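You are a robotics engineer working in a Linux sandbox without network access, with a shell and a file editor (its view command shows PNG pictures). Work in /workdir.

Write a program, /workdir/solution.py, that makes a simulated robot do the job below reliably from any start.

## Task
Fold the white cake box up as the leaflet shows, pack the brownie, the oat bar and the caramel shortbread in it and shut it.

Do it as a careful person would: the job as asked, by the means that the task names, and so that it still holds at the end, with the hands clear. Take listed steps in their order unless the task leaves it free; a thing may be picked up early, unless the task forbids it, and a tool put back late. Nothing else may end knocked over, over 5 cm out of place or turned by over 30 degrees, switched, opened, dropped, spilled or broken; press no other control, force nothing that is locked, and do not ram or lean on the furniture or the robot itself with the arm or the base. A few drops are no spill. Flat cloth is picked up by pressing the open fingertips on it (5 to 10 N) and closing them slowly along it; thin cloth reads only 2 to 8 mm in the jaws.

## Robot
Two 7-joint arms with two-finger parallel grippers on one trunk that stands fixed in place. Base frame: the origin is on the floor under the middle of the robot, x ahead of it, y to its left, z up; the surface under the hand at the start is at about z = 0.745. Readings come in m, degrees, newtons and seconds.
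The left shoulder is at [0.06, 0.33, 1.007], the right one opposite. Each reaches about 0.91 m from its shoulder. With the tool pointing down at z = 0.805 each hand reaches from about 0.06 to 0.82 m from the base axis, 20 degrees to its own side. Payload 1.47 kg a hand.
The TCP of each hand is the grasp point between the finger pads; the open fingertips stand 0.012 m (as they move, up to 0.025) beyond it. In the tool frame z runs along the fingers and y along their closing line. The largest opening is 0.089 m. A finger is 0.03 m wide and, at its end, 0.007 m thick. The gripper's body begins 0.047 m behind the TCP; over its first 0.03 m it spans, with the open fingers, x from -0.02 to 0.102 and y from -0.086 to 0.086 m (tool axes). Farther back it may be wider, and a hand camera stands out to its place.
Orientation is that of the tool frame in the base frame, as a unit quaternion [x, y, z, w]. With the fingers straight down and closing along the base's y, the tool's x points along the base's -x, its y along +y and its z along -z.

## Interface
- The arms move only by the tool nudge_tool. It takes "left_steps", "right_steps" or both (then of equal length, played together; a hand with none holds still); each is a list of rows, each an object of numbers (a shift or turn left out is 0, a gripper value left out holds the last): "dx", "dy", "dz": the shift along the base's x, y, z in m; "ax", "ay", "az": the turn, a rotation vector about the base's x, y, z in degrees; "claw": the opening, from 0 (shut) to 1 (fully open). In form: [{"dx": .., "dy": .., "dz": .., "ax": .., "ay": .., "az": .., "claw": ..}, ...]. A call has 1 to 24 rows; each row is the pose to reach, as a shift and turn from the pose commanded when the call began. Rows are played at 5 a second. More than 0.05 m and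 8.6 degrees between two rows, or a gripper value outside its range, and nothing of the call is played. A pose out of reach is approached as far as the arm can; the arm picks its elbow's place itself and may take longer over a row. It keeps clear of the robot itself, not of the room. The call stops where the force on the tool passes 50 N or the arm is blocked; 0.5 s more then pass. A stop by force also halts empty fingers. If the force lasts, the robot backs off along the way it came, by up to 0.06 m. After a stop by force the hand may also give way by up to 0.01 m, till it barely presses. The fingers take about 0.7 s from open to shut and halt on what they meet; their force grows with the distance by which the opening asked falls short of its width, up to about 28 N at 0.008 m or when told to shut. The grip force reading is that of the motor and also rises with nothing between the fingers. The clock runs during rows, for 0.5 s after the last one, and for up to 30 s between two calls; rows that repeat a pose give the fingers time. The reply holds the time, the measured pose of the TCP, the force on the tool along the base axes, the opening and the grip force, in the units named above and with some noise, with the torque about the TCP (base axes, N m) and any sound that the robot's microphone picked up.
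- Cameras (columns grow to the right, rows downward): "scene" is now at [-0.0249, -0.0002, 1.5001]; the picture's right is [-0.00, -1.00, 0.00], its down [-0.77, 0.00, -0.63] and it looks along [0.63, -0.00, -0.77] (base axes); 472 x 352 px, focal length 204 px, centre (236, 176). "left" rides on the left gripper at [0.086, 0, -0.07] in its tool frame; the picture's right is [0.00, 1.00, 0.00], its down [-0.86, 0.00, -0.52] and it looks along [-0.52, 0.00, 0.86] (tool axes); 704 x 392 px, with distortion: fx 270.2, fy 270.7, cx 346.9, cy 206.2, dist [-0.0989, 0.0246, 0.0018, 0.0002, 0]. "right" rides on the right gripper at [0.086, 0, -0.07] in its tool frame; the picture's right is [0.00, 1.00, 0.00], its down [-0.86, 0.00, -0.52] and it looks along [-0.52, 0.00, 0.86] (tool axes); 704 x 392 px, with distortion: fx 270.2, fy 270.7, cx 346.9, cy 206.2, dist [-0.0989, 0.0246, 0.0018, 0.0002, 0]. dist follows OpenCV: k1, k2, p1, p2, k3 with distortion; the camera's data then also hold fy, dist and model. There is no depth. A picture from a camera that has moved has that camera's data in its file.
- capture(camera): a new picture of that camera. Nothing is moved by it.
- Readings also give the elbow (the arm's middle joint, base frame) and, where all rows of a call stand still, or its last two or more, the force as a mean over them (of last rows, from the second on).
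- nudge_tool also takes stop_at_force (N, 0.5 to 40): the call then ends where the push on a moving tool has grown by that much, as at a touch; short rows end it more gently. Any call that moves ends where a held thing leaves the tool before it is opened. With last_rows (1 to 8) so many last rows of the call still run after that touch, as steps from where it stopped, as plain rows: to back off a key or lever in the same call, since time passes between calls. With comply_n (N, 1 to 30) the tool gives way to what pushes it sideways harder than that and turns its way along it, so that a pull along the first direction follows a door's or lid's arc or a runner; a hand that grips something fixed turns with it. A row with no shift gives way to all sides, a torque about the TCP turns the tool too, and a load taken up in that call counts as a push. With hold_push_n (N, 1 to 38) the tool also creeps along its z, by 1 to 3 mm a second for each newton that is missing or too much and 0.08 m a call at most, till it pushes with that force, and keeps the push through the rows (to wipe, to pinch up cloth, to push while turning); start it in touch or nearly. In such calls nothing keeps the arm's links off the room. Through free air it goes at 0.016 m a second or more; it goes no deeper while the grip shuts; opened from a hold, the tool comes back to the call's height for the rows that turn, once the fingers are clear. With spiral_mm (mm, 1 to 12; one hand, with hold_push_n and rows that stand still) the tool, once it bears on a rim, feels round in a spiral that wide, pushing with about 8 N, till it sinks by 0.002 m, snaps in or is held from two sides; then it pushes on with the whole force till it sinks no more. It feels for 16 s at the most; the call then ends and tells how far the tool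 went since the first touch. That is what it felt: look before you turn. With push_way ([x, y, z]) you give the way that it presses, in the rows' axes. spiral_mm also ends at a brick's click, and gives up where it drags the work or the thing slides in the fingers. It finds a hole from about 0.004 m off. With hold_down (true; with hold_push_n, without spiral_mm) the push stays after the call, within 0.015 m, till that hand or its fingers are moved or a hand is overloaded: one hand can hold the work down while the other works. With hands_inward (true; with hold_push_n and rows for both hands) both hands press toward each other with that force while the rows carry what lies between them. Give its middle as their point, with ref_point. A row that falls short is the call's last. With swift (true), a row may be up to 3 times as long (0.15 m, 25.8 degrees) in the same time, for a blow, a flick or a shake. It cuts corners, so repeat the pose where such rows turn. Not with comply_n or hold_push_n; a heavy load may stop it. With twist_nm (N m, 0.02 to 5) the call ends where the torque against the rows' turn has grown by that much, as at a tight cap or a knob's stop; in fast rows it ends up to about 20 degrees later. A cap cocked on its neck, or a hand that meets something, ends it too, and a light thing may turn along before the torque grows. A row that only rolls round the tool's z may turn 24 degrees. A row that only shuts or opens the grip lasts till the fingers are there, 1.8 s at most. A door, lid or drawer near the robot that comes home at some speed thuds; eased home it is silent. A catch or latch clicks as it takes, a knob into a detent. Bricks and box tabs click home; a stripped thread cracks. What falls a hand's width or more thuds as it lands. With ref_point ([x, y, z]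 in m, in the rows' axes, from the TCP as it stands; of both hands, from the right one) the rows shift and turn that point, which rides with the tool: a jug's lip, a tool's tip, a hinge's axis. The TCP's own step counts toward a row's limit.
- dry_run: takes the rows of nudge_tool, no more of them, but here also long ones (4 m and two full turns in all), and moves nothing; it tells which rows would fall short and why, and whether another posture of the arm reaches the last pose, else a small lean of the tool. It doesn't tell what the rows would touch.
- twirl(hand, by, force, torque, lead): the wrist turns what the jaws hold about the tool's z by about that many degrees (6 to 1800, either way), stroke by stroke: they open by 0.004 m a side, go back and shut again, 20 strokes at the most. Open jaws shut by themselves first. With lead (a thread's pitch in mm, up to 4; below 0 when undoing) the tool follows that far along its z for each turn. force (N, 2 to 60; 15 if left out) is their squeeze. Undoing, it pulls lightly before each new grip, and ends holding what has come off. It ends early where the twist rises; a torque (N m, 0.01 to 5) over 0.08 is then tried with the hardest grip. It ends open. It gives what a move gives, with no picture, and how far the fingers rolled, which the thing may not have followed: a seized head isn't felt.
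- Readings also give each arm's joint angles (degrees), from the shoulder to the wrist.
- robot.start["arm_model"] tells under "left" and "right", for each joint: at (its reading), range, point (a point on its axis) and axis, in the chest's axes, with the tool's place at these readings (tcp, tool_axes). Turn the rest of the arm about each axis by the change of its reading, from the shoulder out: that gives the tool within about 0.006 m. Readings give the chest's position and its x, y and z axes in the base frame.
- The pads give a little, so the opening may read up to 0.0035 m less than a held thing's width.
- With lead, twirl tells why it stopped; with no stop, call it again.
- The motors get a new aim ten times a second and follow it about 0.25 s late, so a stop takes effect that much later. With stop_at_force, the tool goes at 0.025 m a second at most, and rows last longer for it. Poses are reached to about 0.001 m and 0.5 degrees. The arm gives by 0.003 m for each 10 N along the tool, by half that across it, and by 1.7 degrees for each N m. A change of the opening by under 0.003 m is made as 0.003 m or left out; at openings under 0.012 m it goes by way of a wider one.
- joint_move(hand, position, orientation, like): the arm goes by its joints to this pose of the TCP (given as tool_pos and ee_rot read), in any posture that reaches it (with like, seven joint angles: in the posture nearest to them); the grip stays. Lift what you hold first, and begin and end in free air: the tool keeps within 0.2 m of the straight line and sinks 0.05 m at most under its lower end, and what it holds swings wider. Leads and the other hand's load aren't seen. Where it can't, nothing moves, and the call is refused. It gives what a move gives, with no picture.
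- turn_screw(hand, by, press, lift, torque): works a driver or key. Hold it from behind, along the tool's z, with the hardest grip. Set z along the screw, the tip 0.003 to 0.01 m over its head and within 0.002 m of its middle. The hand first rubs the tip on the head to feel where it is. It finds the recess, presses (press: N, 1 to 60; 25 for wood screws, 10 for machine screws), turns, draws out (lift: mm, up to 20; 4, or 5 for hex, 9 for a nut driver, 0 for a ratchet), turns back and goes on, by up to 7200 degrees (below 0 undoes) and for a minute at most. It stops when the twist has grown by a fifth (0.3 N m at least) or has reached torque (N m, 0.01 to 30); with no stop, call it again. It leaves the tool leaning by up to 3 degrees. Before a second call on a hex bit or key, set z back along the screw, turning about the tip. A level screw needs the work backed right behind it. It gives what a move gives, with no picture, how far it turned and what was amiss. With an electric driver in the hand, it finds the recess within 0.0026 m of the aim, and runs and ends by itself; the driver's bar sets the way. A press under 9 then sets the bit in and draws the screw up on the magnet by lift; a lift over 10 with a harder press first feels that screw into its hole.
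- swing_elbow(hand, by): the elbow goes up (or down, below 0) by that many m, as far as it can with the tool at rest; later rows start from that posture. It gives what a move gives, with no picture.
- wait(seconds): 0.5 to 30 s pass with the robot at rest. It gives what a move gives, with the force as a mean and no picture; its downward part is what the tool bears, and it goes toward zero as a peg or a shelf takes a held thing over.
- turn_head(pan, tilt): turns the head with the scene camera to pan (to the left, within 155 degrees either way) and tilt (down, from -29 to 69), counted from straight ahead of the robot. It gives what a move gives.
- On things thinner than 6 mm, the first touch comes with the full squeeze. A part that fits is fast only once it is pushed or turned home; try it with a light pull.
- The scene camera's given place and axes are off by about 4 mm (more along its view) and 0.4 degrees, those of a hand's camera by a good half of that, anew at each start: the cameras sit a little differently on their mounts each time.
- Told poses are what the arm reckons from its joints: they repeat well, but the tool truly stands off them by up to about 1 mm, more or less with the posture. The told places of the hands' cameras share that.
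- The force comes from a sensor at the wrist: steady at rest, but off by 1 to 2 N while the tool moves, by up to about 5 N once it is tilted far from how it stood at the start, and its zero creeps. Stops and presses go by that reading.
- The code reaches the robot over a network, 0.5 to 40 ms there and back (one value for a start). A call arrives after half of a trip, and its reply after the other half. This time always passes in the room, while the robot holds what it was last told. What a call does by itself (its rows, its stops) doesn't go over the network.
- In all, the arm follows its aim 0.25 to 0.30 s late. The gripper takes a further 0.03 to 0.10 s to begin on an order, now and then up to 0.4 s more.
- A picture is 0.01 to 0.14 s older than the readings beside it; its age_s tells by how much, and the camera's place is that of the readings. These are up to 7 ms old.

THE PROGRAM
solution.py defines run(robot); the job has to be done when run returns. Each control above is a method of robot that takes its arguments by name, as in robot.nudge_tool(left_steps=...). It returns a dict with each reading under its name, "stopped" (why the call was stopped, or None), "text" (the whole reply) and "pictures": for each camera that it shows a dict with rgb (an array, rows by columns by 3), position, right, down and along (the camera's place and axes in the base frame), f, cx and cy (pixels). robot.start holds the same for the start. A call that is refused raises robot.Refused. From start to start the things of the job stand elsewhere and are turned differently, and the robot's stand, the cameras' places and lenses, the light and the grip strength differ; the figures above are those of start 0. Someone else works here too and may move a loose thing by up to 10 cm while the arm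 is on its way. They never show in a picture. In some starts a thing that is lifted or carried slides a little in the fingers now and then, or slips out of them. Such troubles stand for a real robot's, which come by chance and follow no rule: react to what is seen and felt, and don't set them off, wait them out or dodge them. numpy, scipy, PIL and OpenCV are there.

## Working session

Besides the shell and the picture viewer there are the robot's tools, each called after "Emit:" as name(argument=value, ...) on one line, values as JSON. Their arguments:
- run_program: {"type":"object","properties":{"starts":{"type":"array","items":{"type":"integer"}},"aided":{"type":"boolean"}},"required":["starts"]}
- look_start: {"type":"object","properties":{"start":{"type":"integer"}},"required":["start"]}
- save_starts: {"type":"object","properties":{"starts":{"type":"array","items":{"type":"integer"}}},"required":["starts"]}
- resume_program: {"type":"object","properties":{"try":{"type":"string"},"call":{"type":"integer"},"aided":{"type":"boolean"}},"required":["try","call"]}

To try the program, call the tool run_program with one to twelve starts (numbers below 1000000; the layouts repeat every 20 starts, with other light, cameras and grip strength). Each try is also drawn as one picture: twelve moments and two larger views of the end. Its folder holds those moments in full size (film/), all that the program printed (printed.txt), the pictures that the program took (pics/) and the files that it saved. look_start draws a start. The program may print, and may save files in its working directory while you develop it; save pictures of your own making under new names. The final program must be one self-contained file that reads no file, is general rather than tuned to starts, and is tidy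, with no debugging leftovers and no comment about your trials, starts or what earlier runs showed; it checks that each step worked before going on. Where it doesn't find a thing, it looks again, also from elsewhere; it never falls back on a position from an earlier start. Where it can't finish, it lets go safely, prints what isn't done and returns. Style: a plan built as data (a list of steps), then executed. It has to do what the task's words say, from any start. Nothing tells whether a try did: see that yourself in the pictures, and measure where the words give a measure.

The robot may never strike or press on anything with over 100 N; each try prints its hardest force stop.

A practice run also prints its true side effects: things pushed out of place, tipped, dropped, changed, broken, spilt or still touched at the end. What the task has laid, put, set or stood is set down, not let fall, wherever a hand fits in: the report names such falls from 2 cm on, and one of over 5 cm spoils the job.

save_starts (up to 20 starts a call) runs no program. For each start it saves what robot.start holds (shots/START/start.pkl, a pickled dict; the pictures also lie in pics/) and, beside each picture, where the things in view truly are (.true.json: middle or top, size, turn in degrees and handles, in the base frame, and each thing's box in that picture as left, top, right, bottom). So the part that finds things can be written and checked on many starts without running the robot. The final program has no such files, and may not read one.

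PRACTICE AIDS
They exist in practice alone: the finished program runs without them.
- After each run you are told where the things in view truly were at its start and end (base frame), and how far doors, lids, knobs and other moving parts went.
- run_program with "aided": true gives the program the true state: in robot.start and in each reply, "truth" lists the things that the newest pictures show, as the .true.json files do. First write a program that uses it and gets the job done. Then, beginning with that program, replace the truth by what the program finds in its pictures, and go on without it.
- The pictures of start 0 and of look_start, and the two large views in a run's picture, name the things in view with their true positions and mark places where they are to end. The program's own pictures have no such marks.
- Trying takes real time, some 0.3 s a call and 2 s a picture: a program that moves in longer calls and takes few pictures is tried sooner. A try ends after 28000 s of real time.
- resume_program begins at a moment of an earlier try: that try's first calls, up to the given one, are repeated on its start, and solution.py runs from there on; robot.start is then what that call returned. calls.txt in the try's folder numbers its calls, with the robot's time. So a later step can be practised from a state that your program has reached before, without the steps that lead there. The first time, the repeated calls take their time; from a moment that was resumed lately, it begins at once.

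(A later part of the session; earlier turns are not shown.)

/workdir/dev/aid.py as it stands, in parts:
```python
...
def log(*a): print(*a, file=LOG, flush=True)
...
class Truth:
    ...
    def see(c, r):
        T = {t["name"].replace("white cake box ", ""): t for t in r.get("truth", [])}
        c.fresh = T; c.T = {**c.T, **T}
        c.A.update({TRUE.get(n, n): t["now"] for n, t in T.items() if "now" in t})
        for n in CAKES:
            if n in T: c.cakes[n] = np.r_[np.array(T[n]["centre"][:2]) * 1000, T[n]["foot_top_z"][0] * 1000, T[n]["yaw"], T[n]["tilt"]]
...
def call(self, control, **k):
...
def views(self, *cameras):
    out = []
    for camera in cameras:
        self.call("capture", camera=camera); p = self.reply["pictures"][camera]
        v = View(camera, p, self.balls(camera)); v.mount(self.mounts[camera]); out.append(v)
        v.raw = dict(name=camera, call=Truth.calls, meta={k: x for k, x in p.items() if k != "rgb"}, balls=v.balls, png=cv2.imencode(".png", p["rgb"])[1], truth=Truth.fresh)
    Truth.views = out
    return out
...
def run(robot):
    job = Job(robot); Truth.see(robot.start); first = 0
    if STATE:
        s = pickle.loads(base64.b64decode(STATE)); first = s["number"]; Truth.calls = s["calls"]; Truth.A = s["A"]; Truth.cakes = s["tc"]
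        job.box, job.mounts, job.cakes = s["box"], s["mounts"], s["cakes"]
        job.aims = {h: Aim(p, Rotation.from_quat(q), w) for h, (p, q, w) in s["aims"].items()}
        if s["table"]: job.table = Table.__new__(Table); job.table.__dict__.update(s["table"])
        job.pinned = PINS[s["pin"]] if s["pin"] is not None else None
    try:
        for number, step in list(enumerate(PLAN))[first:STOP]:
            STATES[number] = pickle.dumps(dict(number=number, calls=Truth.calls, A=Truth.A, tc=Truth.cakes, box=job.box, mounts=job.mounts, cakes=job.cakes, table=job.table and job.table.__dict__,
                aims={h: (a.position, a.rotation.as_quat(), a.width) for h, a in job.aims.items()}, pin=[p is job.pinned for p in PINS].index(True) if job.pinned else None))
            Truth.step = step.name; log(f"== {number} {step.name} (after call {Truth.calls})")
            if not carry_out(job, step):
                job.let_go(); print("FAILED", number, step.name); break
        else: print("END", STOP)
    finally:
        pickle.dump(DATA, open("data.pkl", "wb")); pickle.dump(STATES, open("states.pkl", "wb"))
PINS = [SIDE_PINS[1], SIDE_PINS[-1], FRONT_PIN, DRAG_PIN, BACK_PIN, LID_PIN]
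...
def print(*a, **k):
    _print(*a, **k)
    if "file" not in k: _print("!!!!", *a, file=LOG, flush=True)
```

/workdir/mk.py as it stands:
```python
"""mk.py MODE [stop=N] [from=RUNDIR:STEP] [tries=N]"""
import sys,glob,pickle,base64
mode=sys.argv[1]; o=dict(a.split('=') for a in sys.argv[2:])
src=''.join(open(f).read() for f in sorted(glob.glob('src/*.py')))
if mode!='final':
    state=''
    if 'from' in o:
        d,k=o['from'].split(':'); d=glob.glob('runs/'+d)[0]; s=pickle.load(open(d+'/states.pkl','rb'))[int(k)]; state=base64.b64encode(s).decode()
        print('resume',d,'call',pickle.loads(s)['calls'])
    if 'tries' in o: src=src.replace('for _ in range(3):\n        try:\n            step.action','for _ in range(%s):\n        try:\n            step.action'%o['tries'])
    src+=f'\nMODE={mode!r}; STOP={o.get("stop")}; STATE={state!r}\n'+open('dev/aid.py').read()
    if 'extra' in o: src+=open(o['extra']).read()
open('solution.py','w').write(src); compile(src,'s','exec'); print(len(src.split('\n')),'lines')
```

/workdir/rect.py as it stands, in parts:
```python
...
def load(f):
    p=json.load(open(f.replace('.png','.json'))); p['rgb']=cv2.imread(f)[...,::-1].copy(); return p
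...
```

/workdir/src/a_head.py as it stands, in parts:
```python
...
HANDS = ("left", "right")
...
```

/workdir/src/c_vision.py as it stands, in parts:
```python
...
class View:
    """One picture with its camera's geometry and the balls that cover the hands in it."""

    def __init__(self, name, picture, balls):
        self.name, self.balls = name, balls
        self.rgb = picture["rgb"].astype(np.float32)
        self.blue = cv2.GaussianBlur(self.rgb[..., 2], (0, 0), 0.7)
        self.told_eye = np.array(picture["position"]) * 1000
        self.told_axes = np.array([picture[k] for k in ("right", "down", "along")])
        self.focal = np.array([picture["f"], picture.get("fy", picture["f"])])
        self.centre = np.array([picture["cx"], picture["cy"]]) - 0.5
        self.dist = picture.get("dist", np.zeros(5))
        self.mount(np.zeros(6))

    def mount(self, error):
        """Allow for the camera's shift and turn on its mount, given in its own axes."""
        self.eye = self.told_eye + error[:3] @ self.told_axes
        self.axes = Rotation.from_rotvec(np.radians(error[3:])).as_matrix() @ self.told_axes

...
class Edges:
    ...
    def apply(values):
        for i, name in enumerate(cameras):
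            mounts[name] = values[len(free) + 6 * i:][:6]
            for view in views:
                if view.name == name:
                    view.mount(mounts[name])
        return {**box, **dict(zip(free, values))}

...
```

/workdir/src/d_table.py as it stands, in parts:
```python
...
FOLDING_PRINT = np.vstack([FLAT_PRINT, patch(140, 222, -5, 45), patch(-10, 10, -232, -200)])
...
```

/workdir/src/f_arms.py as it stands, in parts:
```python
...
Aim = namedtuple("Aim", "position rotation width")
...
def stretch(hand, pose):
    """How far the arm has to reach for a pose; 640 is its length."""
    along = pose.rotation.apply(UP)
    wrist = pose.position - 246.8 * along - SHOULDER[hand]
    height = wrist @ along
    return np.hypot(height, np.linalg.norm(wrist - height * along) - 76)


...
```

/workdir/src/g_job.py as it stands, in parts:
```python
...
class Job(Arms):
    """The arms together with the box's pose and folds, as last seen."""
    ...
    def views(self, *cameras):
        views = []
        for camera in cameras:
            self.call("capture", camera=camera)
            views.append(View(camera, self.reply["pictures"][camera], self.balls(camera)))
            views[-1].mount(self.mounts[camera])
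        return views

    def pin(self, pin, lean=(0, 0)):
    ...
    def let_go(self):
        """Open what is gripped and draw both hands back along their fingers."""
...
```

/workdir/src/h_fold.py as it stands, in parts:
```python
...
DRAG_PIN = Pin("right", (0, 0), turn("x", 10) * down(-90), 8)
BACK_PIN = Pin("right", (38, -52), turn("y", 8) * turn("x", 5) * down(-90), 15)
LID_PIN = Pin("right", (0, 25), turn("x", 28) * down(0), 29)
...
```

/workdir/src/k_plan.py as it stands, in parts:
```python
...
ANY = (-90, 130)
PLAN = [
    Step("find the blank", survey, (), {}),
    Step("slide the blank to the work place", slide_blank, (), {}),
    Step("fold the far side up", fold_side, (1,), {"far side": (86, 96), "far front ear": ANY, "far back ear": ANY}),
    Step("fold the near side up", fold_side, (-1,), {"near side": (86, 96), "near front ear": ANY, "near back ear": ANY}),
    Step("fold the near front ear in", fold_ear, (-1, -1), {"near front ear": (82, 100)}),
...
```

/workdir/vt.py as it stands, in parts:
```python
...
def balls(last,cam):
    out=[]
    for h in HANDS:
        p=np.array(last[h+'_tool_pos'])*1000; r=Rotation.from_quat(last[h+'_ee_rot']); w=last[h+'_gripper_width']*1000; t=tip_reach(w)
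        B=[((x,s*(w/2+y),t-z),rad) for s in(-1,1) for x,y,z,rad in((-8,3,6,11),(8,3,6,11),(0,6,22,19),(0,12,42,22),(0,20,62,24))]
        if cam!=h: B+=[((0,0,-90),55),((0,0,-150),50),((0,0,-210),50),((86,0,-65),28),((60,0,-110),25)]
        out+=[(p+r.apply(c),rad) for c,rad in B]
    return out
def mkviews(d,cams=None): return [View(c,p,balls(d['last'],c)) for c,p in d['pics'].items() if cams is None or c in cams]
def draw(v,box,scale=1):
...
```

Emit:
run_program(starts=[0,3,10,17], aided=true)

```text
start 0: the program crashed; ended at 1 s after 2 calls; force stops 0; side effects: none; picture: runs/053_start0/film.png
truly, at the start (base frame, m): white cake box middle [0.584, 0.096, 0.746], turned 20.0 degrees; brownie middle [0.57, -0.277, 0.765], turned -58.0 degrees; white cake box inside top [0.583, 0.098, 0.748], turned 20.0 degrees; oat bar middle [0.65, -0.235, 0.764], turned -65.0 degrees; caramel shortbread middle [0.73, -0.193, 0.764], turned -60.0 degrees; white cake box left back ear middle [0.439, 0.168, 0.746], turned to 0.0 degrees (shut 90.0, open 0.0); white cake box left side middle [0.478, 0.058, 0.746], turned to 0.0 degrees (shut 90.0, open 0.0); serving slate middle [0.65, -0.235, 0.749], turned -62.0 degrees; white cake box left lid wing middle [0.409, 0.28, 0.746], turned to 0.0 degrees (shut 90.0, open 0.0); white cake box back wall middle [0.544, 0.206, 0.746], turned to -0.0 degrees (shut 90.0, open 0.0); white cake box left front ear middle [0.518, -0.053, 0.746], turned to -0.0 degrees (shut 90.0, open 0.0); white cake box lid middle [0.506, 0.312, 0.746], turned to 0.0 degrees (shut 90.0, open 0.0); white cake box inner wall middle [0.643, -0.068, 0.746], turned to 0.0 degrees (shut 90.0, open 0.0); white cake box wall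 top middle [0.633, -0.041, 0.746], turned to -0.0 degrees (shut 90.0, open 0.0); white cake box front wall middle [0.624, -0.014, 0.746], turned to -0.0 degrees (shut 90.0, open 0.0)
truly, at the end (base frame, m): white cake box middle [0.584, 0.096, 0.746], turned 20.0 degrees; brownie middle [0.57, -0.277, 0.765], turned -58.0 degrees; white cake box inside top [0.583, 0.098, 0.748], turned 20.0 degrees; oat bar middle [0.65, -0.235, 0.764], turned -65.0 degrees; caramel shortbread middle [0.73, -0.193, 0.764], turned -60.0 degrees; white cake box left back ear middle [0.439, 0.168, 0.746], turned to 0.0 degrees (shut 90.0, open 0.0); white cake box left side middle [0.478, 0.058, 0.746], turned to 0.0 degrees (shut 90.0, open 0.0); serving slate middle [0.65, -0.235, 0.749], turned -62.0 degrees; white cake box left lid wing middle [0.409, 0.28, 0.746], turned to 0.0 degrees (shut 90.0, open 0.0); white cake box back wall middle [0.544, 0.206, 0.746], turned to -0.0 degrees (shut 90.0, open 0.0); white cake box left front ear middle [0.518, -0.053, 0.746], turned to -0.0 degrees (shut 90.0, open 0.0); white cake box lid middle [0.506, 0.312, 0.746], turned to 0.0 degrees (shut 90.0, open 0.0); white cake box inner wall middle [0.643, -0.068, 0.746], turned to 0.0 degrees (shut 90.0, open 0.0); white cake box wall top middle [0.633, -0.041, 0.746], turned to -0.0 degrees (shut 90.0, open 0.0); white cake box front wall middle [0.624, -0.014, 0.746], turned to -0.0 degrees (shut 90.0, open 0.0)
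truly, parts that move: white cake box left back ear turns from 90 (shut) to 0 (open) degrees: 0 at the start, 0 to 0 on the way, 0 at the end; white cake box left side turns from 90 (shut) to 0 (open) degrees: 0 at the start, 0 to 0 on the way, 0 at the end; white cake box left lid wing turns from 90 (shut) to 0 (open) degrees: 0 at the start, 0 to 0 on the way, 0 at the end; white cake box back wall turns from 90 (shut) to 0 (open) degrees: -0 at the start, -0 to -0 on the way, -0 at the end; white cake box left front ear turns from 90 (shut) to 0 (open) degrees: -0 at the start, -0 to -0 on the way, -0 at the end; white cake box lid turns from 90 (shut) to 0 (open) degrees: 0 at the start, 0 to 0 on the way, 0 at the end; white cake box inner wall turns from 90 (shut) to 0 (open) degrees: 0 at the start, 0 to 0 on the way, 0 at the end; white cake box wall top turns from 90 (shut) to 0 (open) degrees: -0 at the start, -0 to -0 on the way, -0 at the end
Traceback (most recent call last):
  File "solution.py", line 1226, in run
    if not carry_out(job, step):
           ~~~~~~~~~^^^^^^^^^^^
  File "solution.py", line 1118, in carry_out
    step.action(job, *step.arguments)
    ~~~~~~~~~~~^^^^^^^^^^^^^^^^^^^^^^
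  File "solution.py", line 676, in survey
    views = job.views("left", "right")
  File "solution.py", line 1192, in views
    v = View(camera, p, self.balls(camera)); v.mount(self.mounts[camera]); out.append(v)
                        ~~~~~~~~~~^^^^^^^^
  File "solution.py", line 561, in balls
    position, rotation, width = self.measured(hand)
                                ~~~~~~~~~~~~~^^^^^^
  File "solution.py", line 464, in measured
    return Aim(np.array(self.reply[hand + "_tool_pos"]) * 1000, Rotation.from_quat(self.reply[hand + "_ee_rot"]),
                        ~~~~~~~~~~^^^^^^^^^^^^^^^^^^^^
KeyError: 'left_tool_pos'

start 3: the program crashed; ended at 1 s after 2 calls; force stops 0; side effects: none; picture: runs/053_start3/film.png
truly, at the start (base frame, m): white cake box middle [0.443, 0.097, 0.746], turned 36.0 degrees; brownie middle [0.623, -0.229, 0.765], turned 77.0 degrees; white cake box inside top [0.442, 0.098, 0.748], turned 36.0 degrees; oat bar middle [0.537, -0.203, 0.764], turned 70.0 degrees; caramel shortbread middle [0.451, -0.178, 0.764], turned 75.0 degrees; white cake box back wall middle [0.374, 0.191, 0.746], turned to -0.0 degrees (shut 90.0, open 0.0); white cake box right side middle [0.534, 0.164, 0.746], turned to -0.0 degrees (shut 90.0, open 0.0); serving slate middle [0.537, -0.203, 0.749], turned 73.0 degrees; white cake box right back ear middle [0.464, 0.257, 0.746], turned to 0.0 degrees (shut 90.0, open 0.0); white cake box left side middle [0.353, 0.03, 0.746], turned to 0.0 degrees (shut 90.0, open 0.0); white cake box front wall middle [0.513, 0.003, 0.746], turned to -0.0 degrees (shut 90.0, open 0.0); white cake box left back ear middle [0.284, 0.124, 0.746], turned to 0.0 degrees (shut 90.0, open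 0.0); white cake box right front ear middle [0.603, 0.069, 0.746], turned to -0.0 degrees (shut 90.0, open 0.0); white cake box wall top middle [0.53, -0.021, 0.746], turned to -0.0 degrees (shut 90.0, open 0.0); white cake box lid middle [0.307, 0.281, 0.746], turned to -0.0 degrees (shut 90.0, open 0.0); white cake box left front ear middle [0.423, -0.064, 0.746], turned to -0.0 degrees (shut 90.0, open 0.0)
truly, at the end (base frame, m): white cake box middle [0.443, 0.097, 0.746], turned 36.0 degrees; brownie middle [0.623, -0.229, 0.765], turned 77.0 degrees; white cake box inside top [0.442, 0.098, 0.748], turned 36.0 degrees; oat bar middle [0.537, -0.203, 0.764], turned 70.0 degrees; caramel shortbread middle [0.451, -0.178, 0.764], turned 75.0 degrees; white cake box back wall middle [0.374, 0.191, 0.746], turned to -0.0 degrees (shut 90.0, open 0.0); white cake box right side middle [0.534, 0.164, 0.746], turned to -0.0 degrees (shut 90.0, open 0.0); serving slate middle [0.537, -0.203, 0.749], turned 73.0 degrees; white cake box right back ear middle [0.464, 0.257, 0.746], turned to 0.0 degrees (shut 90.0, open 0.0); white cake box left side middle [0.353, 0.03, 0.746], turned to 0.0 degrees (shut 90.0, open 0.0); white cake box front wall middle [0.513, 0.003, 0.746], turned to -0.0 degrees (shut 90.0, open 0.0); white cake box left back ear middle [0.284, 0.124, 0.746], turned to 0.0 degrees (shut 90.0, open 0.0); white cake box right front ear middle [0.603, 0.069, 0.746], turned to -0.0 degrees (shut 90.0, open 0.0); white cake box wall top middle [0.53, -0.021, 0.746], turned to -0.0 degrees (shut 90.0, open 0.0); white cake box lid middle [0.307, 0.281, 0.746], turned to -0.0 degrees (shut 90.0, open 0.0); white cake box left front ear middle [0.423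, -0.064, 0.746], turned to -0.0 degrees (shut 90.0, open 0.0)
truly, parts that move: white cake box back wall turns from 90 (shut) to 0 (open) degrees: -0 at the start, -0 to -0 on the way, -0 at the end; white cake box right side turns from 90 (shut) to 0 (open) degrees: -0 at the start, -0 to -0 on the way, -0 at the end; white cake box right back ear turns from 90 (shut) to 0 (open) degrees: 0 at the start, 0 to 0 on the way, 0 at the end; white cake box left side turns from 90 (shut) to 0 (open) degrees: 0 at the start, 0 to 0 on the way, 0 at the end; white cake box front wall turns from 90 (shut) to 0 (open) degrees: -0 at the start, -0 to -0 on the way, -0 at the end; white cake box left back ear turns from 90 (shut) to 0 (open) degrees: 0 at the start, 0 to 0 on the way, 0 at the end; white cake box right front ear turns from 90 (shut) to 0 (open) degrees: -0 at the start, -0 to -0 on the way, -0 at the end; white cake box wall top turns from 90 (shut) to 0 (open) degrees: -0 at the start, -0 to -0 on the way, -0 at the end
Traceback (most recent call last):
  File "solution.py", line 1226, in run
    if not carry_out(job, step):
           ~~~~~~~~~^^^^^^^^^^^
  File "solution.py", line 1118, in carry_out
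    step.action(job, *step.arguments)
    ~~~~~~~~~~~^^^^^^^^^^^^^^^^^^^^^^
  File "solution.py", line 676, in survey
    views = job.views("left", "right")
  File "solution.py", line 1192, in views
    v = View(camera, p, self.balls(camera)); v.mount(self.mounts[camera]); out.append(v)
                        ~~~~~~~~~~^^^^^^^^
  File "solution.py", line 561, in balls
    position, rotation, width = self.measured(hand)
                                ~~~~~~~~~~~~~^^^^^^
  File "solution.py", line 464, in measured
    return Aim(np.array(self.reply[hand + "_tool_pos"]) * 1000, Rotation.from_quat(self.reply[hand + "_ee_rot"]),
                        ~~~~~~~~~~^^^^^^^^^^^^^^^^^^^^
KeyError: 'left_tool_pos'

start 10: the program crashed; ended at 1 s after 2 calls; force stops 0; side effects: none; picture: runs/053_start10/film.png
truly, at the start (base frame, m): white cake box middle [0.496, -0.081, 0.746], turned 4.0 degrees; brownie middle [0.831, -0.34, 0.765], turned 86.0 degrees; white cake box inside top [0.495, -0.079, 0.748], turned 4.0 degrees; oat bar middle [0.742, -0.327, 0.764], turned 79.0 degrees; caramel shortbread middle [0.653, -0.314, 0.764], turned 84.0 degrees; white cake box left front ear middle [0.392, -0.206, 0.746], turned to -0.0 degrees (shut 90.0, open 0.0); white cake box back wall middle [0.488, 0.036, 0.746], turned to -0.0 degrees (shut 90.0, open 0.0); white cake box inner wall middle [0.507, -0.255, 0.746], turned to 0.0 degrees (shut 90.0, open 0.0); white cake box wall top middle [0.506, -0.227, 0.746], turned to -0.0 degrees (shut 90.0, open 0.0); white cake box right back ear middle [0.599, 0.043, 0.746], turned to 0.0 degrees (shut 90.0, open 0.0); white cake box front wall middle [0.504, -0.198, 0.746], turned to -0.0 degrees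 (shut 90.0, open 0.0); white cake box left back ear middle [0.376, 0.028, 0.746], turned to 0.0 degrees (shut 90.0, open 0.0); white cake box lid middle [0.48, 0.148, 0.746], turned to 0.0 degrees (shut 90.0, open 0.0); white cake box right side middle [0.607, -0.073, 0.746], turned to 0.0 degrees (shut 90.0, open 0.0); white cake box left side middle [0.384, -0.089, 0.746], turned to 0.0 degrees (shut 90.0, open 0.0); white cake box right lid wing middle [0.581, 0.158, 0.746], turned to 0.0 degrees (shut 90.0, open 0.0)
truly, at the end (base frame, m): white cake box middle [0.496, -0.081, 0.746], turned 4.0 degrees; brownie middle [0.831, -0.34, 0.765], turned 86.0 degrees; white cake box inside top [0.495, -0.079, 0.748], turned 4.0 degrees; oat bar middle [0.742, -0.327, 0.764], turned 79.0 degrees; caramel shortbread middle [0.653, -0.314, 0.764], turned 84.0 degrees; white cake box left front ear middle [0.392, -0.206, 0.746], turned to -0.0 degrees (shut 90.0, open 0.0); white cake box back wall middle [0.488, 0.036, 0.746], turned to -0.0 degrees (shut 90.0, open 0.0); white cake box inner wall middle [0.507, -0.255, 0.746], turned to 0.0 degrees (shut 90.0, open 0.0); white cake box wall top middle [0.506, -0.227, 0.746], turned to -0.0 degrees (shut 90.0, open 0.0); white cake box right back ear middle [0.599, 0.043, 0.746], turned to 0.0 degrees (shut 90.0, open 0.0); white cake box front wall middle [0.504, -0.198, 0.746], turned to -0.0 degrees (shut 90.0, open 0.0); white cake box left back ear middle [0.376, 0.028, 0.746], turned to 0.0 degrees (shut 90.0, open 0.0); white cake box lid middle [0.48, 0.148, 0.746], turned to 0.0 degrees (shut 90.0, open 0.0); white cake box right side middle [0.607, -0.073, 0.746], turned to 0.0 degrees (shut 90.0, open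 0.0); white cake box left side middle [0.384, -0.089, 0.746], turned to 0.0 degrees (shut 90.0, open 0.0); white cake box right lid wing middle [0.581, 0.158, 0.746], turned to 0.0 degrees (shut 90.0, open 0.0)
truly, parts that move: white cake box left front ear turns from 90 (shut) to 0 (open) degrees: -0 at the start, -0 to -0 on the way, -0 at the end; white cake box back wall turns from 90 (shut) to 0 (open) degrees: -0 at the start, -0 to -0 on the way, -0 at the end; white cake box inner wall turns from 90 (shut) to 0 (open) degrees: 0 at the start, 0 to 0 on the way, 0 at the end; white cake box wall top turns from 90 (shut) to 0 (open) degrees: -0 at the start, -0 to -0 on the way, -0 at the end; white cake box right back ear turns from 90 (shut) to 0 (open) degrees: 0 at the start, 0 to 0 on the way, 0 at the end; white cake box front wall turns from 90 (shut) to 0 (open) degrees: -0 at the start, -0 to -0 on the way, -0 at the end; white cake box left back ear turns from 90 (shut) to 0 (open) degrees: 0 at the start, 0 to 0 on the way, 0 at the end; white cake box lid turns from 90 (shut) to 0 (open) degrees: 0 at the start, 0 to 0 on the way, 0 at the end
Traceback (most recent call last):
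  File "solution.py", line 1226, in run
    if not carry_out(job, step):
           ~~~~~~~~~^^^^^^^^^^^
  File "solution.py", line 1118, in carry_out
    step.action(job, *step.arguments)
    ~~~~~~~~~~~^^^^^^^^^^^^^^^^^^^^^^
  File "solution.py", line 676, in survey
    views = job.views("left", "right")
  File "solution.py", line 1192, in views
    v = View(camera, p, self.balls(camera)); v.mount(self.mounts[camera]); out.append(v)
                        ~~~~~~~~~~^^^^^^^^
  File "solution.py", line 561, in balls
    position, rotation, width = self.measured(hand)
                                ~~~~~~~~~~~~~^^^^^^
  File "solution.py", line 464, in measured
    return Aim(np.array(self.reply[hand + "_tool_pos"]) * 1000, Rotation.from_quat(self.reply[hand + "_ee_rot"]),
                        ~~~~~~~~~~^^^^^^^^^^^^^^^^^^^^
KeyError: 'left_tool_pos'

start 17: the program crashed; ended at 1 s after 2 calls; force stops 0; side effects: none; picture: runs/053_start17/film.png
truly, at the start (base frame, m): white cake box middle [0.475, 0.294, 0.746], turned -2.0 degrees; brownie middle [0.709, -0.081, 0.765], turned 134.0 degrees; white cake box inside top [0.475, 0.295, 0.748], turned -2.0 degrees; oat bar middle [0.64, -0.139, 0.764], turned 127.0 degrees; caramel shortbread middle [0.571, -0.196, 0.764], turned 132.0 degrees; white cake box front wall middle [0.471, 0.176, 0.746], turned to -0.0 degrees (shut 90.0, open 0.0); white cake box left front ear middle [0.359, 0.18, 0.746], turned to -0.0 degrees (shut 90.0, open 0.0); white cake box wall top middle [0.47, 0.148, 0.746], turned to -0.0 degrees (shut 90.0, open 0.0); white cake box inner wall middle [0.469, 0.119, 0.746], turned to 0.0 degrees (shut 90.0, open 0.0); white cake box left side middle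 [0.362, 0.297, 0.746], turned to 0.0 degrees (shut 90.0, open 0.0); white cake box right front ear middle [0.583, 0.173, 0.746], turned to -0.0 degrees (shut 90.0, open 0.0); serving slate middle [0.64, -0.139, 0.749], turned 130.0 degrees; white cake box right side middle [0.587, 0.29, 0.746], turned to 0.0 degrees (shut 90.0, open 0.0); white cake box back wall middle [0.478, 0.411, 0.746], turned to -0.0 degrees (shut 90.0, open 0.0); white cake box left back ear middle [0.366, 0.414, 0.746], turned to 0.0 degrees (shut 90.0, open 0.0); white cake box right back ear middle [0.59, 0.407, 0.746], turned to 0.0 degrees (shut 90.0, open 0.0)
truly, at the end (base frame, m): white cake box middle [0.475, 0.294, 0.746], turned -2.0 degrees; brownie middle [0.709, -0.081, 0.765], turned 134.0 degrees; white cake box inside top [0.475, 0.295, 0.748], turned -2.0 degrees; oat bar middle [0.64, -0.139, 0.764], turned 127.0 degrees; caramel shortbread middle [0.571, -0.196, 0.764], turned 132.0 degrees; white cake box front wall middle [0.471, 0.176, 0.746], turned to -0.0 degrees (shut 90.0, open 0.0); white cake box left front ear middle [0.359, 0.18, 0.746], turned to -0.0 degrees (shut 90.0, open 0.0); white cake box wall top middle [0.47, 0.148, 0.746], turned to -0.0 degrees (shut 90.0, open 0.0); white cake box inner wall middle [0.469, 0.119, 0.746], turned to 0.0 degrees (shut 90.0, open 0.0); white cake box left side middle [0.362, 0.297, 0.746], turned to 0.0 degrees (shut 90.0, open 0.0); white cake box right front ear middle [0.583, 0.173, 0.746], turned to -0.0 degrees (shut 90.0, open 0.0); serving slate middle [0.64, -0.139, 0.749], turned 130.0 degrees; white cake box right side middle [0.587, 0.29, 0.746], turned to 0.0 degrees (shut 90.0, open 0.0); white cake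 box back wall middle [0.478, 0.411, 0.746], turned to -0.0 degrees (shut 90.0, open 0.0); white cake box left back ear middle [0.366, 0.414, 0.746], turned to 0.0 degrees (shut 90.0, open 0.0); white cake box right back ear middle [0.59, 0.407, 0.746], turned to 0.0 degrees (shut 90.0, open 0.0)
truly, parts that move: white cake box front wall turns from 90 (shut) to 0 (open) degrees: -0 at the start, -0 to -0 on the way, -0 at the end; white cake box left front ear turns from 90 (shut) to 0 (open) degrees: -0 at the start, -0 to -0 on the way, -0 at the end; white cake box wall top turns from 90 (shut) to 0 (open) degrees: -0 at the start, -0 to -0 on the way, -0 at the end; white cake box inner wall turns from 90 (shut) to 0 (open) degrees: 0 at the start, 0 to 0 on the way, 0 at the end; white cake box left side turns from 90 (shut) to 0 (open) degrees: 0 at the start, 0 to 0 on the way, 0 at the end; white cake box right front ear turns from 90 (shut) to 0 (open) degrees: -0 at the start, -0 to -0 on the way, -0 at the end; white cake box right side turns from 90 (shut) to 0 (open) degrees: 0 at the start, 0 to 0 on the way, 0 at the end; white cake box back wall turns from 90 (shut) to 0 (open) degrees: -0 at the start, -0 to -0 on the way, -0 at the end
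Traceback (most recent call last):
  File "solution.py", line 1226, in run
    if not carry_out(job, step):
           ~~~~~~~~~^^^^^^^^^^^
  File "solution.py", line 1118, in carry_out
    step.action(job, *step.arguments)
    ~~~~~~~~~~~^^^^^^^^^^^^^^^^^^^^^^
  File "solution.py", line 676, in survey
    views = job.views("left", "right")
  File "solution.py", line 1192, in views
    v = View(camera, p, self.balls(camera)); v.mount(self.mounts[camera]); out.append(v)
                        ~~~~~~~~~~^^^^^^^^
  File "solution.py", line 561, in balls
    position, rotation, width = self.measured(hand)
                                ~~~~~~~~~~~~~^^^^^^
  File "solution.py", line 464, in measured
    return Aim(np.array(self.reply[hand + "_tool_pos"]) * 1000, Rotation.from_quat(self.reply[hand + "_ee_rot"]),
                        ~~~~~~~~~~^^^^^^^^^^^^^^^^^^^^
KeyError: 'left_tool_pos'
```

```bash
cd /workdir; python3 - <<'E'
import re
p='src/g_job.py'; s=open(p).read()
s=s.replace('''        views = []
        for camera in cameras:
            self.call("capture", camera=camera)
            views.append(View(camera, self.reply["pictures"][camera], self.balls(camera)))
            views[-1].mount(self.mounts[camera])
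        return views
''','''        return [View(camera, self.robot.capture(camera=camera)["pictures"][camera], self.balls(camera), self.mounts[camera])
                for camera in cameras]
''');open(p,'w').write(s)
p='src/c_vision.py'; s=open(p).read()
s=s.replace("def __init__(self, name, picture, balls):","def __init__(self, name, picture, balls, mount):").replace("self.mount(np.zeros(6))","self.mount(mount)");open(p,'w').write(s)
p='dev/aid.py'; s=open(p).read()
s=s.replace('''self.call("capture", camera=camera); p = self.reply["pictures"][camera]
        v = View(camera, p, self.balls(camera)); v.mount(self.mounts[camera]); out.append(v)''','''r = self.robot.capture(camera=camera); p = r["pictures"][camera]; Truth.calls += 1; Truth.see(r)
        v = View(camera, p, self.balls(camera), self.mounts[camera]); out.append(v)''')
s=s.replace('''    finally:
''','''    except Exception as e:
        log(traceback.format_exc()); print("CRASH", repr(e)[:100])
    finally:
''')
open(p,'w').write(s)
p='vt.py'; s=open(p).read()
s=s.replace("View(c,p,balls(d['last'],c))","View(c,p,balls(d['last'],c),np.zeros(6))");open(p,'w').write(s)
E
cat > mock.py <<'E'
"""Kinematic smoke test of the steps: no physics, the box is put in each step's expected state."""
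import sys,glob,pickle,numpy as np
from scipy.spatial.transform import Rotation as R
for f in sorted(glob.glob('/workdir/src/*.py')): exec(compile(open(f).read(),f,'exec'))
D=pickle.load(open('runs/052_start3/data.pkl','rb'))
BODY=np.array([(x,y,z) for z,xs,ys in((-47,(-20,20),(-50,50)),(-90,(-38,38),(-55,55)),(-150,(-45,45),(-45,45)),(-50,(72,104),(-22,22)),(-80,(72,104),(-22,22))) for x in xs for y in ys],float)
class M:
    class Refused(Exception): pass
    def __init__(s):
        s.r=dict(D[0]['last']); s.r['text']='heard: click, click'; s.start=dict(s.r); s.t=0; s.reset()
    def reset(s): s.low=999; s.far=0; s.near=999
    def capture(s,camera): return {'pictures':D[1]['pics']}
    def joint_move(s,hand,position,orientation,like): s.r[hand+'_tool_pos']=position; s.r[hand+'_ee_rot']=orientation; return dict(s.r)
    def nudge_tool(s,**k):
        st={h:(np.array(s.r[h+'_tool_pos']),R.from_quat(s.r[h+'_ee_rot'])) for h in HANDS}
        n=len(k.get('left_steps') or k['right_steps']); assert 1<=n<=24; s.t+=n*.2+.5
        for i in range(n):
            for h in HANDS:
                if h+'_steps' not in k: continue
                row=k[h+'_steps'][i]; p=st[h][0]+[row.get(x,0) for x in('dx','dy','dz')]; r=R.from_rotvec([row.get(x,0) for x in('ax','ay','az')],degrees=True)*st[h][1]
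                assert np.linalg.norm(p-s.r[h+'_tool_pos'])<=.05 and np.degrees((r*R.from_quat(s.r[h+'_ee_rot']).inv()).magnitude())<8.6
                s.r[h+'_tool_pos']=p; s.r[h+'_ee_rot']=r.as_quat(); s.r[h+'_gripper_width']=row.get('claw',s.r[h+'_gripper_width']/.0889)*.0889
                s.r[h+'_force']=[0,0,k.get('hold_push_n',0)]; s.r[h+'_grasp_force']=3.5
                s.low=min(s.low,(p*1000+r.apply(BODY))[:,2].min()-745); s.far=max(s.far,stretch(h,Aim(p*1000,r,0)))
            a,b=[np.array(s.r[h+'_tool_pos'])*1000+R.from_quat(s.r[h+'_ee_rot']).apply([(0,0,0),(0,0,-90),(0,0,-150),(0,0,-230),(60,0,-70)]) for h in HANDS]
            d=np.linalg.norm(a[:,None]-b,axis=2)-np.add.outer([15,52,48,48,40],[15,52,48,48,40]); s.near=min(s.near,d.min())
        return dict(s.r)
P=np.array([float(x) for x in sys.argv[1:3]]+[0]) if len(sys.argv)>2 else np.array([480,150,0.])
class T:
    def __init__(s,*a): pass
    def best_place(s,fp): return P if fp is FOLDING_PRINT else np.array([max(P[0],448),150,0.])
    def way(s,a,b): return np.linspace(a,b,22)
Table=T
Job.look=lambda s,*a,**k:None; Job.find_blank=lambda s,v:None
def lc(s,n,*a,**k): s.cakes={'brownie':np.array([614,-191,753,131.]),'oat bar':np.array([542,-245,753,124.]),'caramel shortbread':np.array([469,-298,753,129.])}
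Job.look_at_cakes=lc
m=M(); job=Job(m)
for st in PLAN:
    m.reset()
    try: st.action(job,*st.arguments)
    except Trouble as e: print('   trouble',e)
    job.box.update({n:(0 if r==ANY else 90 if r[1]>90 else (r[0]+r[1])/2-4) for n,r in st.result.items()})
    print(f'{st.name:40s} t={m.t:4.0f} low={m.low:4.0f} stretch={m.far:4.0f} gap={m.near:4.0f}')
job.let_go()
E
python3 mock.py 404 222; python3 mk.py truth stop=8 tries=2
```

```text
find the blank                           t=   4 low= 232 stretch= 479 gap= 170
slide the blank to the work place        t=  14 low=  60 stretch= 470 gap= 170
   trouble the base cannot be held down
fold the far side up                     t=  62 low=  41 stretch= 504 gap=  61
   trouble the base cannot be held down
fold the near side up                    t= 116 low=  41 stretch= 498 gap=  61
fold the near front ear in               t= 164 low=  41 stretch= 497 gap=   5
fold the far front ear in                t= 200 low=  41 stretch= 588 gap=  50
raise the front wall                     t= 241 low=  41 stretch= 537 gap=  49
roll the front wall over the ears        t= 285 low=  41 stretch= 577 gap=  51
slide the box to the packing place       t= 299 low=  62 stretch= 574 gap=  64
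fold the near back ear in                t= 348 low=  68 stretch= 550 gap=   6
fold the far back ear in                 t= 389 low=  68 stretch= 549 gap=  -4
lift the lid                             t= 430 low=  47 stretch= 561 gap=  73
raise the back wall                      t= 460 low=  47 stretch= 524 gap=  27
fold the far wing                        t= 496 low=  47 stretch= 564 gap= 192
fold the near wing                       t= 537 low=  47 stretch= 544 gap= 193
fold the tuck                            t= 559 low=  47 stretch= 488 gap=  41
pack the brownie                         t= 583 low=  79 stretch= 548 gap= 256
pack the oat bar                         t= 607 low=  80 stretch= 548 gap= 283
pack the caramel shortbread              t= 632 low=  80 stretch= 600 gap= 202
shut the lid                             t= 667 low=  29 stretch= 582 gap= 117
1234 lines
```

```bash
cd /workdir; sed -i 's/turn("y", 8) \* turn("x", 5) \* down(-90), 15/turn("y", 6) * turn("x", 11) * down(-90), 15/' src/h_fold.py; python3 mock.py 488 150 | grep ear; python3 mk.py truth stop=8 tries=2
```

```text
fold the near side up                    t= 116 low=  41 stretch= 539 gap=  61
fold the near front ear in               t= 164 low=  41 stretch= 485 gap=   5
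fold the far front ear in                t= 200 low=  41 stretch= 596 gap=  50
roll the front wall over the ears        t= 285 low=  41 stretch= 592 gap=  51
fold the near back ear in                t= 337 low=  58 stretch= 590 gap=  12
fold the far back ear in                 t= 378 low=  58 stretch= 554 gap=   8
fold the near wing                       t= 526 low=  47 stretch= 574 gap= 193
1234 lines
```

Emit:
run_program(starts=[0,3,10], aided=true)

```text
start 0: the program ran to its end; ended at 188 s after 146 calls; force stops 0; side effects: none; picture: runs/054_start0/film.png
truly, at the start (base frame, m): white cake box middle [0.584, 0.096, 0.746], turned 20.0 degrees; brownie middle [0.57, -0.277, 0.765], turned -58.0 degrees; white cake box inside top [0.583, 0.098, 0.748], turned 20.0 degrees; oat bar middle [0.65, -0.235, 0.764], turned -65.0 degrees; caramel shortbread middle [0.73, -0.193, 0.764], turned -60.0 degrees; white cake box left back ear middle [0.439, 0.168, 0.746], turned to 0.0 degrees (shut 90.0, open 0.0); white cake box left side middle [0.478, 0.058, 0.746], turned to 0.0 degrees (shut 90.0, open 0.0); serving slate middle [0.65, -0.235, 0.749], turned -62.0 degrees; white cake box left lid wing middle [0.409, 0.28, 0.746], turned to 0.0 degrees (shut 90.0, open 0.0); white cake box back wall middle [0.544, 0.206, 0.746], turned to -0.0 degrees (shut 90.0, open 0.0); white cake box left front ear middle [0.518, -0.053, 0.746], turned to -0.0 degrees (shut 90.0, open 0.0); white cake box lid middle [0.506, 0.312, 0.746], turned to 0.0 degrees (shut 90.0, open 0.0); white cake box inner wall middle [0.643, -0.068, 0.746], turned to 0.0 degrees (shut 90.0, open 0.0); white cake box wall top middle [0.633, -0.041, 0.746],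 turned to -0.0 degrees (shut 90.0, open 0.0); white cake box front wall middle [0.624, -0.014, 0.746], turned to -0.0 degrees (shut 90.0, open 0.0)
truly, at the end (base frame, m): white cake box middle [0.491, 0.142, 0.746], turned 2.0 degrees; brownie middle [0.57, -0.277, 0.765], turned -58.0 degrees; white cake box inside top [0.491, 0.144, 0.748], turned 2.0 degrees; oat bar middle [0.65, -0.235, 0.764], turned -65.0 degrees; white cake box front wall middle [0.495, 0.025, 0.747], turned to 0.0 degrees (shut 90.0, open 0.0); white cake box wall top middle [0.496, -0.004, 0.747], turned to 0.2 degrees (shut 90.0, open 0.0); white cake box inner wall middle [0.498, -0.032, 0.747], turned to -0.0 degrees (shut 90.0, open 0.0); white cake box left side middle [0.379, 0.138, 0.747], turned to 0.1 degrees (shut 90.0, open 0.0); white cake box right side middle [0.603, 0.147, 0.747], turned to 0.1 degrees (shut 90.0, open 0.0); white cake box left front ear middle [0.383, 0.021, 0.747], turned to 0.0 degrees (shut 90.0, open 0.0); white cake box right front ear middle [0.607, 0.029, 0.747], turned to 0.1 degrees (shut 90.0, open 0.0); white cake box back wall middle [0.487, 0.26, 0.747], turned to 0.0 degrees (shut 90.0, open 0.0); white cake box left back ear middle [0.375, 0.255, 0.747], turned to 0.1 degrees (shut 90.0, open 0.0); white cake box right back ear middle [0.599, 0.263, 0.747], turned to 0.2 degrees (shut 90.0, open 0.0); cake box leaflet middle [0.878, 0.213, 0.878], turned -77.0 degrees; white cake box lid middle [0.483, 0.372, 0.747], turned to -0.0 degrees (shut 90.0, open 0.0)
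truly, parts that move: white cake box left back ear turns from 90 (shut) to 0 (open) degrees: 0 at the start, 0 to 0.1 on the way, 0.1 at the end; white cake box left side turns from 90 (shut) to 0 (open) degrees: 0 at the start, 0 to 0.1 on the way, 0.1 at the end; white cake box left lid wing turns from 90 (shut) to 0 (open) degrees: 0 at the start, 0 to 0.1 on the way, 0.1 at the end; white cake box back wall turns from 90 (shut) to 0 (open) degrees: -0 at the start, -0 to -0 on the way, 0 at the end; white cake box left front ear turns from 90 (shut) to 0 (open) degrees: -0 at the start, -0 to -0 on the way, 0 at the end; white cake box lid turns from 90 (shut) to 0 (open) degrees: 0 at the start, 0 to 0 on the way, -0 at the end; white cake box inner wall turns from 90 (shut) to 0 (open) degrees: 0 at the start, 0 to 0 on the way, -0 at the end; white cake box wall top turns from 90 (shut) to 0 (open) degrees: -0 at the start, -0 to 0.3 on the way, 0.2 at the end
slide the blank to the work place: the blank does not slide to the work place
fold the far side up: the far side stands at 0 degrees
fold the far side up: the far side stands at 0 degrees
FAILED 2 fold the far side up

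start 3: the program ran to its end; ended at 184 s after 136 calls; force stops 0; side effects: none; picture: runs/054_start3/film.png
truly, at the start (base frame, m): white cake box middle [0.443, 0.097, 0.746], turned 36.0 degrees; brownie middle [0.623, -0.229, 0.765], turned 77.0 degrees; white cake box inside top [0.442, 0.098, 0.748], turned 36.0 degrees; oat bar middle [0.537, -0.203, 0.764], turned 70.0 degrees; caramel shortbread middle [0.451, -0.178, 0.764], turned 75.0 degrees; white cake box back wall middle [0.374, 0.191, 0.746], turned to -0.0 degrees (shut 90.0, open 0.0); white cake box right side middle [0.534, 0.164, 0.746], turned to -0.0 degrees (shut 90.0, open 0.0); serving slate middle [0.537, -0.203, 0.749], turned 73.0 degrees; white cake box right back ear middle [0.464, 0.257, 0.746], turned to 0.0 degrees (shut 90.0, open 0.0); white cake box left side middle [0.353, 0.03, 0.746], turned to 0.0 degrees (shut 90.0, open 0.0); white cake box front wall middle [0.513, 0.003, 0.746], turned to -0.0 degrees (shut 90.0, open 0.0); white cake box left back ear middle [0.284, 0.124, 0.746], turned to 0.0 degrees (shut 90.0, open 0.0); white cake box right front ear middle [0.603, 0.069, 0.746], turned to -0.0 degrees (shut 90.0, open 0.0); white cake box wall top middle [0.53, -0.021, 0.746], turned to -0.0 degrees (shut 90.0, open 0.0); white cake box lid middle [0.307, 0.281, 0.746], turned to -0.0 degrees (shut 90.0, open 0.0); white cake box left front ear middle [0.423, -0.064, 0.746], turned to -0.0 degrees (shut 90.0, open 0.0)
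truly, at the end (base frame, m): white cake box middle [0.481, 0.142, 0.746], turned 2.0 degrees; brownie middle [0.623, -0.229, 0.765], turned 77.0 degrees; white cake box inside top [0.481, 0.144, 0.748], turned 2.0 degrees; oat bar middle [0.537, -0.203, 0.764], turned 70.0 degrees; caramel shortbread middle [0.451, -0.178, 0.764], turned 75.0 degrees; white cake box front wall middle [0.486, 0.025, 0.747], turned to 0.0 degrees (shut 90.0, open 0.0); white cake box wall top middle [0.487, -0.004, 0.747], turned to 0.3 degrees (shut 90.0, open 0.0); white cake box inner wall middle [0.489, -0.032, 0.747], turned to -0.0 degrees (shut 90.0, open 0.0); white cake box left side middle [0.369, 0.137, 0.747], turned to 0.1 degrees (shut 90.0, open 0.0); white cake box right side middle [0.593, 0.147, 0.747], turned to 0.0 degrees (shut 90.0, open 0.0); white cake box left front ear middle [0.374, 0.02, 0.747], turned to 0.0 degrees (shut 90.0, open 0.0); white cake box right front ear middle [0.598, 0.029, 0.747], turned to 0.1 degrees (shut 90.0, open 0.0); white cake box back wall middle [0.476, 0.259, 0.747], turned to 0.0 degrees (shut 90.0, open 0.0); white cake box left back ear middle [0.364, 0.254, 0.747], turned to 0.1 degrees (shut 90.0, open 0.0); white cake box right back ear middle [0.588, 0.263, 0.747], turned to 0.1 degrees (shut 90.0, open 0.0); cake box leaflet middle [0.808, 0.145, 0.878], turned -93.0 degrees
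truly, parts that move: white cake box back wall turns from 90 (shut) to 0 (open) degrees: -0 at the start, -0 to -0 on the way, 0 at the end; white cake box right side turns from 90 (shut) to 0 (open) degrees: -0 at the start, -0 to 2 on the way, 0 at the end; white cake box right back ear turns from 90 (shut) to 0 (open) degrees: 0 at the start, 0 to 0.1 on the way, 0.1 at the end; white cake box left side turns from 90 (shut) to 0 (open) degrees: 0 at the start, 0 to 0.1 on the way, 0.1 at the end; white cake box front wall turns from 90 (shut) to 0 (open) degrees: -0 at the start, -0 to -0 on the way, 0 at the end; white cake box left back ear turns from 90 (shut) to 0 (open) degrees: 0 at the start, 0 to 0.1 on the way, 0.1 at the end; white cake box right front ear turns from 90 (shut) to 0 (open) degrees: -0 at the start, -0 to 0.1 on the way, 0.1 at the end; white cake box wall top turns from 90 (shut) to 0 (open) degrees: -0 at the start, -0 to 0.4 on the way, 0.3 at the end
slide the blank to the work place: the blank does not slide to the work place
fold the far side up: the far side stands at 0 degrees
fold the far side up: the far side stands at 0 degrees
FAILED 2 fold the far side up

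start 10: the program ran to its end; ended at 150 s after 108 calls; force stops 0; side effects: none; picture: runs/054_start10/film.png
truly, at the start (base frame, m): white cake box middle [0.496, -0.081, 0.746], turned 4.0 degrees; brownie middle [0.831, -0.34, 0.765], turned 86.0 degrees; white cake box inside top [0.495, -0.079, 0.748], turned 4.0 degrees; oat bar middle [0.742, -0.327, 0.764], turned 79.0 degrees; caramel shortbread middle [0.653, -0.314, 0.764], turned 84.0 degrees; white cake box left front ear middle [0.392, -0.206, 0.746], turned to -0.0 degrees (shut 90.0, open 0.0); white cake box back wall middle [0.488, 0.036, 0.746], turned to -0.0 degrees (shut 90.0, open 0.0); white cake box inner wall middle [0.507, -0.255, 0.746], turned to 0.0 degrees (shut 90.0, open 0.0); white cake box wall top middle [0.506, -0.227, 0.746], turned to -0.0 degrees (shut 90.0, open 0.0); white cake box right back ear middle [0.599, 0.043, 0.746], turned to 0.0 degrees (shut 90.0, open 0.0); white cake box front wall middle [0.504, -0.198, 0.746], turned to -0.0 degrees (shut 90.0, open 0.0); white cake box left back ear middle [0.376, 0.028, 0.746], turned to 0.0 degrees (shut 90.0, open 0.0); white cake box lid middle [0.48, 0.148, 0.746], turned to 0.0 degrees (shut 90.0, open 0.0); white cake box right side middle [0.607, -0.073, 0.746], turned to 0.0 degrees (shut 90.0, open 0.0); white cake box left side middle [0.384, -0.089, 0.746], turned to 0.0 degrees (shut 90.0, open 0.0); white cake box right lid wing middle [0.581, 0.158, 0.746], turned to 0.0 degrees (shut 90.0, open 0.0)
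truly, at the end (base frame, m): white cake box middle [0.468, 0.139, 0.746], turned 0.0 degrees; white cake box inside top [0.468, 0.14, 0.748], turned 0.0 degrees; caramel shortbread middle [0.653, -0.314, 0.764], turned 84.0 degrees; white cake box front wall middle [0.469, 0.021, 0.747], turned to 0.0 degrees (shut 90.0, open 0.0); white cake box wall top middle [0.469, -0.008, 0.747], turned to 0.5 degrees (shut 90.0, open 0.0); white cake box inner wall middle [0.47, -0.036, 0.747], turned to -0.0 degrees (shut 90.0, open 0.0); white cake box left side middle [0.356, 0.138, 0.747], turned to 0.2 degrees (shut 90.0, open 0.0); white cake box left front ear middle [0.357, 0.02, 0.747], turned to 0.1 degrees (shut 90.0, open 0.0); white cake box right side middle [0.58, 0.139, 0.747], turned to 0.0 degrees (shut 90.0, open 0.0); white cake box right front ear middle [0.581, 0.022, 0.747], turned to 0.1 degrees (shut 90.0, open 0.0); white cake box back wall middle [0.467, 0.256, 0.746], turned to 0.0 degrees (shut 90.0, open 0.0); white cake box left back ear middle [0.355, 0.254, 0.747], turned to 0.1 degrees (shut 90.0, open 0.0); white cake box right back ear middle [0.579, 0.256, 0.747], turned to 0.1 degrees (shut 90.0, open 0.0); cake box leaflet middle [0.827, 0.136, 0.878], turned -84.0 degrees; white cake box lid middle [0.466, 0.368, 0.746], turned to -0.0 degrees (shut 90.0, open 0.0); white cake box right lid wing middle [0.568, 0.372, 0.747], turned to 0.2 degrees (shut 90.0, open 0.0)
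truly, parts that move: white cake box left front ear turns from 90 (shut) to 0 (open) degrees: -0 at the start, -0 to 0.1 on the way, 0.1 at the end; white cake box back wall turns from 90 (shut) to 0 (open) degrees: -0 at the start, -0.1 to -0 on the way, 0 at the end; white cake box inner wall turns from 90 (shut) to 0 (open) degrees: 0 at the start, 0 to 0 on the way, -0 at the end; white cake box wall top turns from 90 (shut) to 0 (open) degrees: -0 at the start, -0 to 0.6 on the way, 0.5 at the end; white cake box right back ear turns from 90 (shut) to 0 (open) degrees: 0 at the start, 0 to 0.1 on the way, 0.1 at the end; white cake box front wall turns from 90 (shut) to 0 (open) degrees: -0 at the start, -0 to 0.1 on the way, 0 at the end; white cake box left back ear turns from 90 (shut) to 0 (open) degrees: 0 at the start, 0 to 0.1 on the way, 0.1 at the end; white cake box lid turns from 90 (shut) to 0 (open) degrees: 0 at the start, 0 to 0.1 on the way, -0 at the end
fold the far side up: the far side stands at 0 degrees
fold the far side up: the far side stands at 0 degrees
FAILED 2 fold the far side up
```

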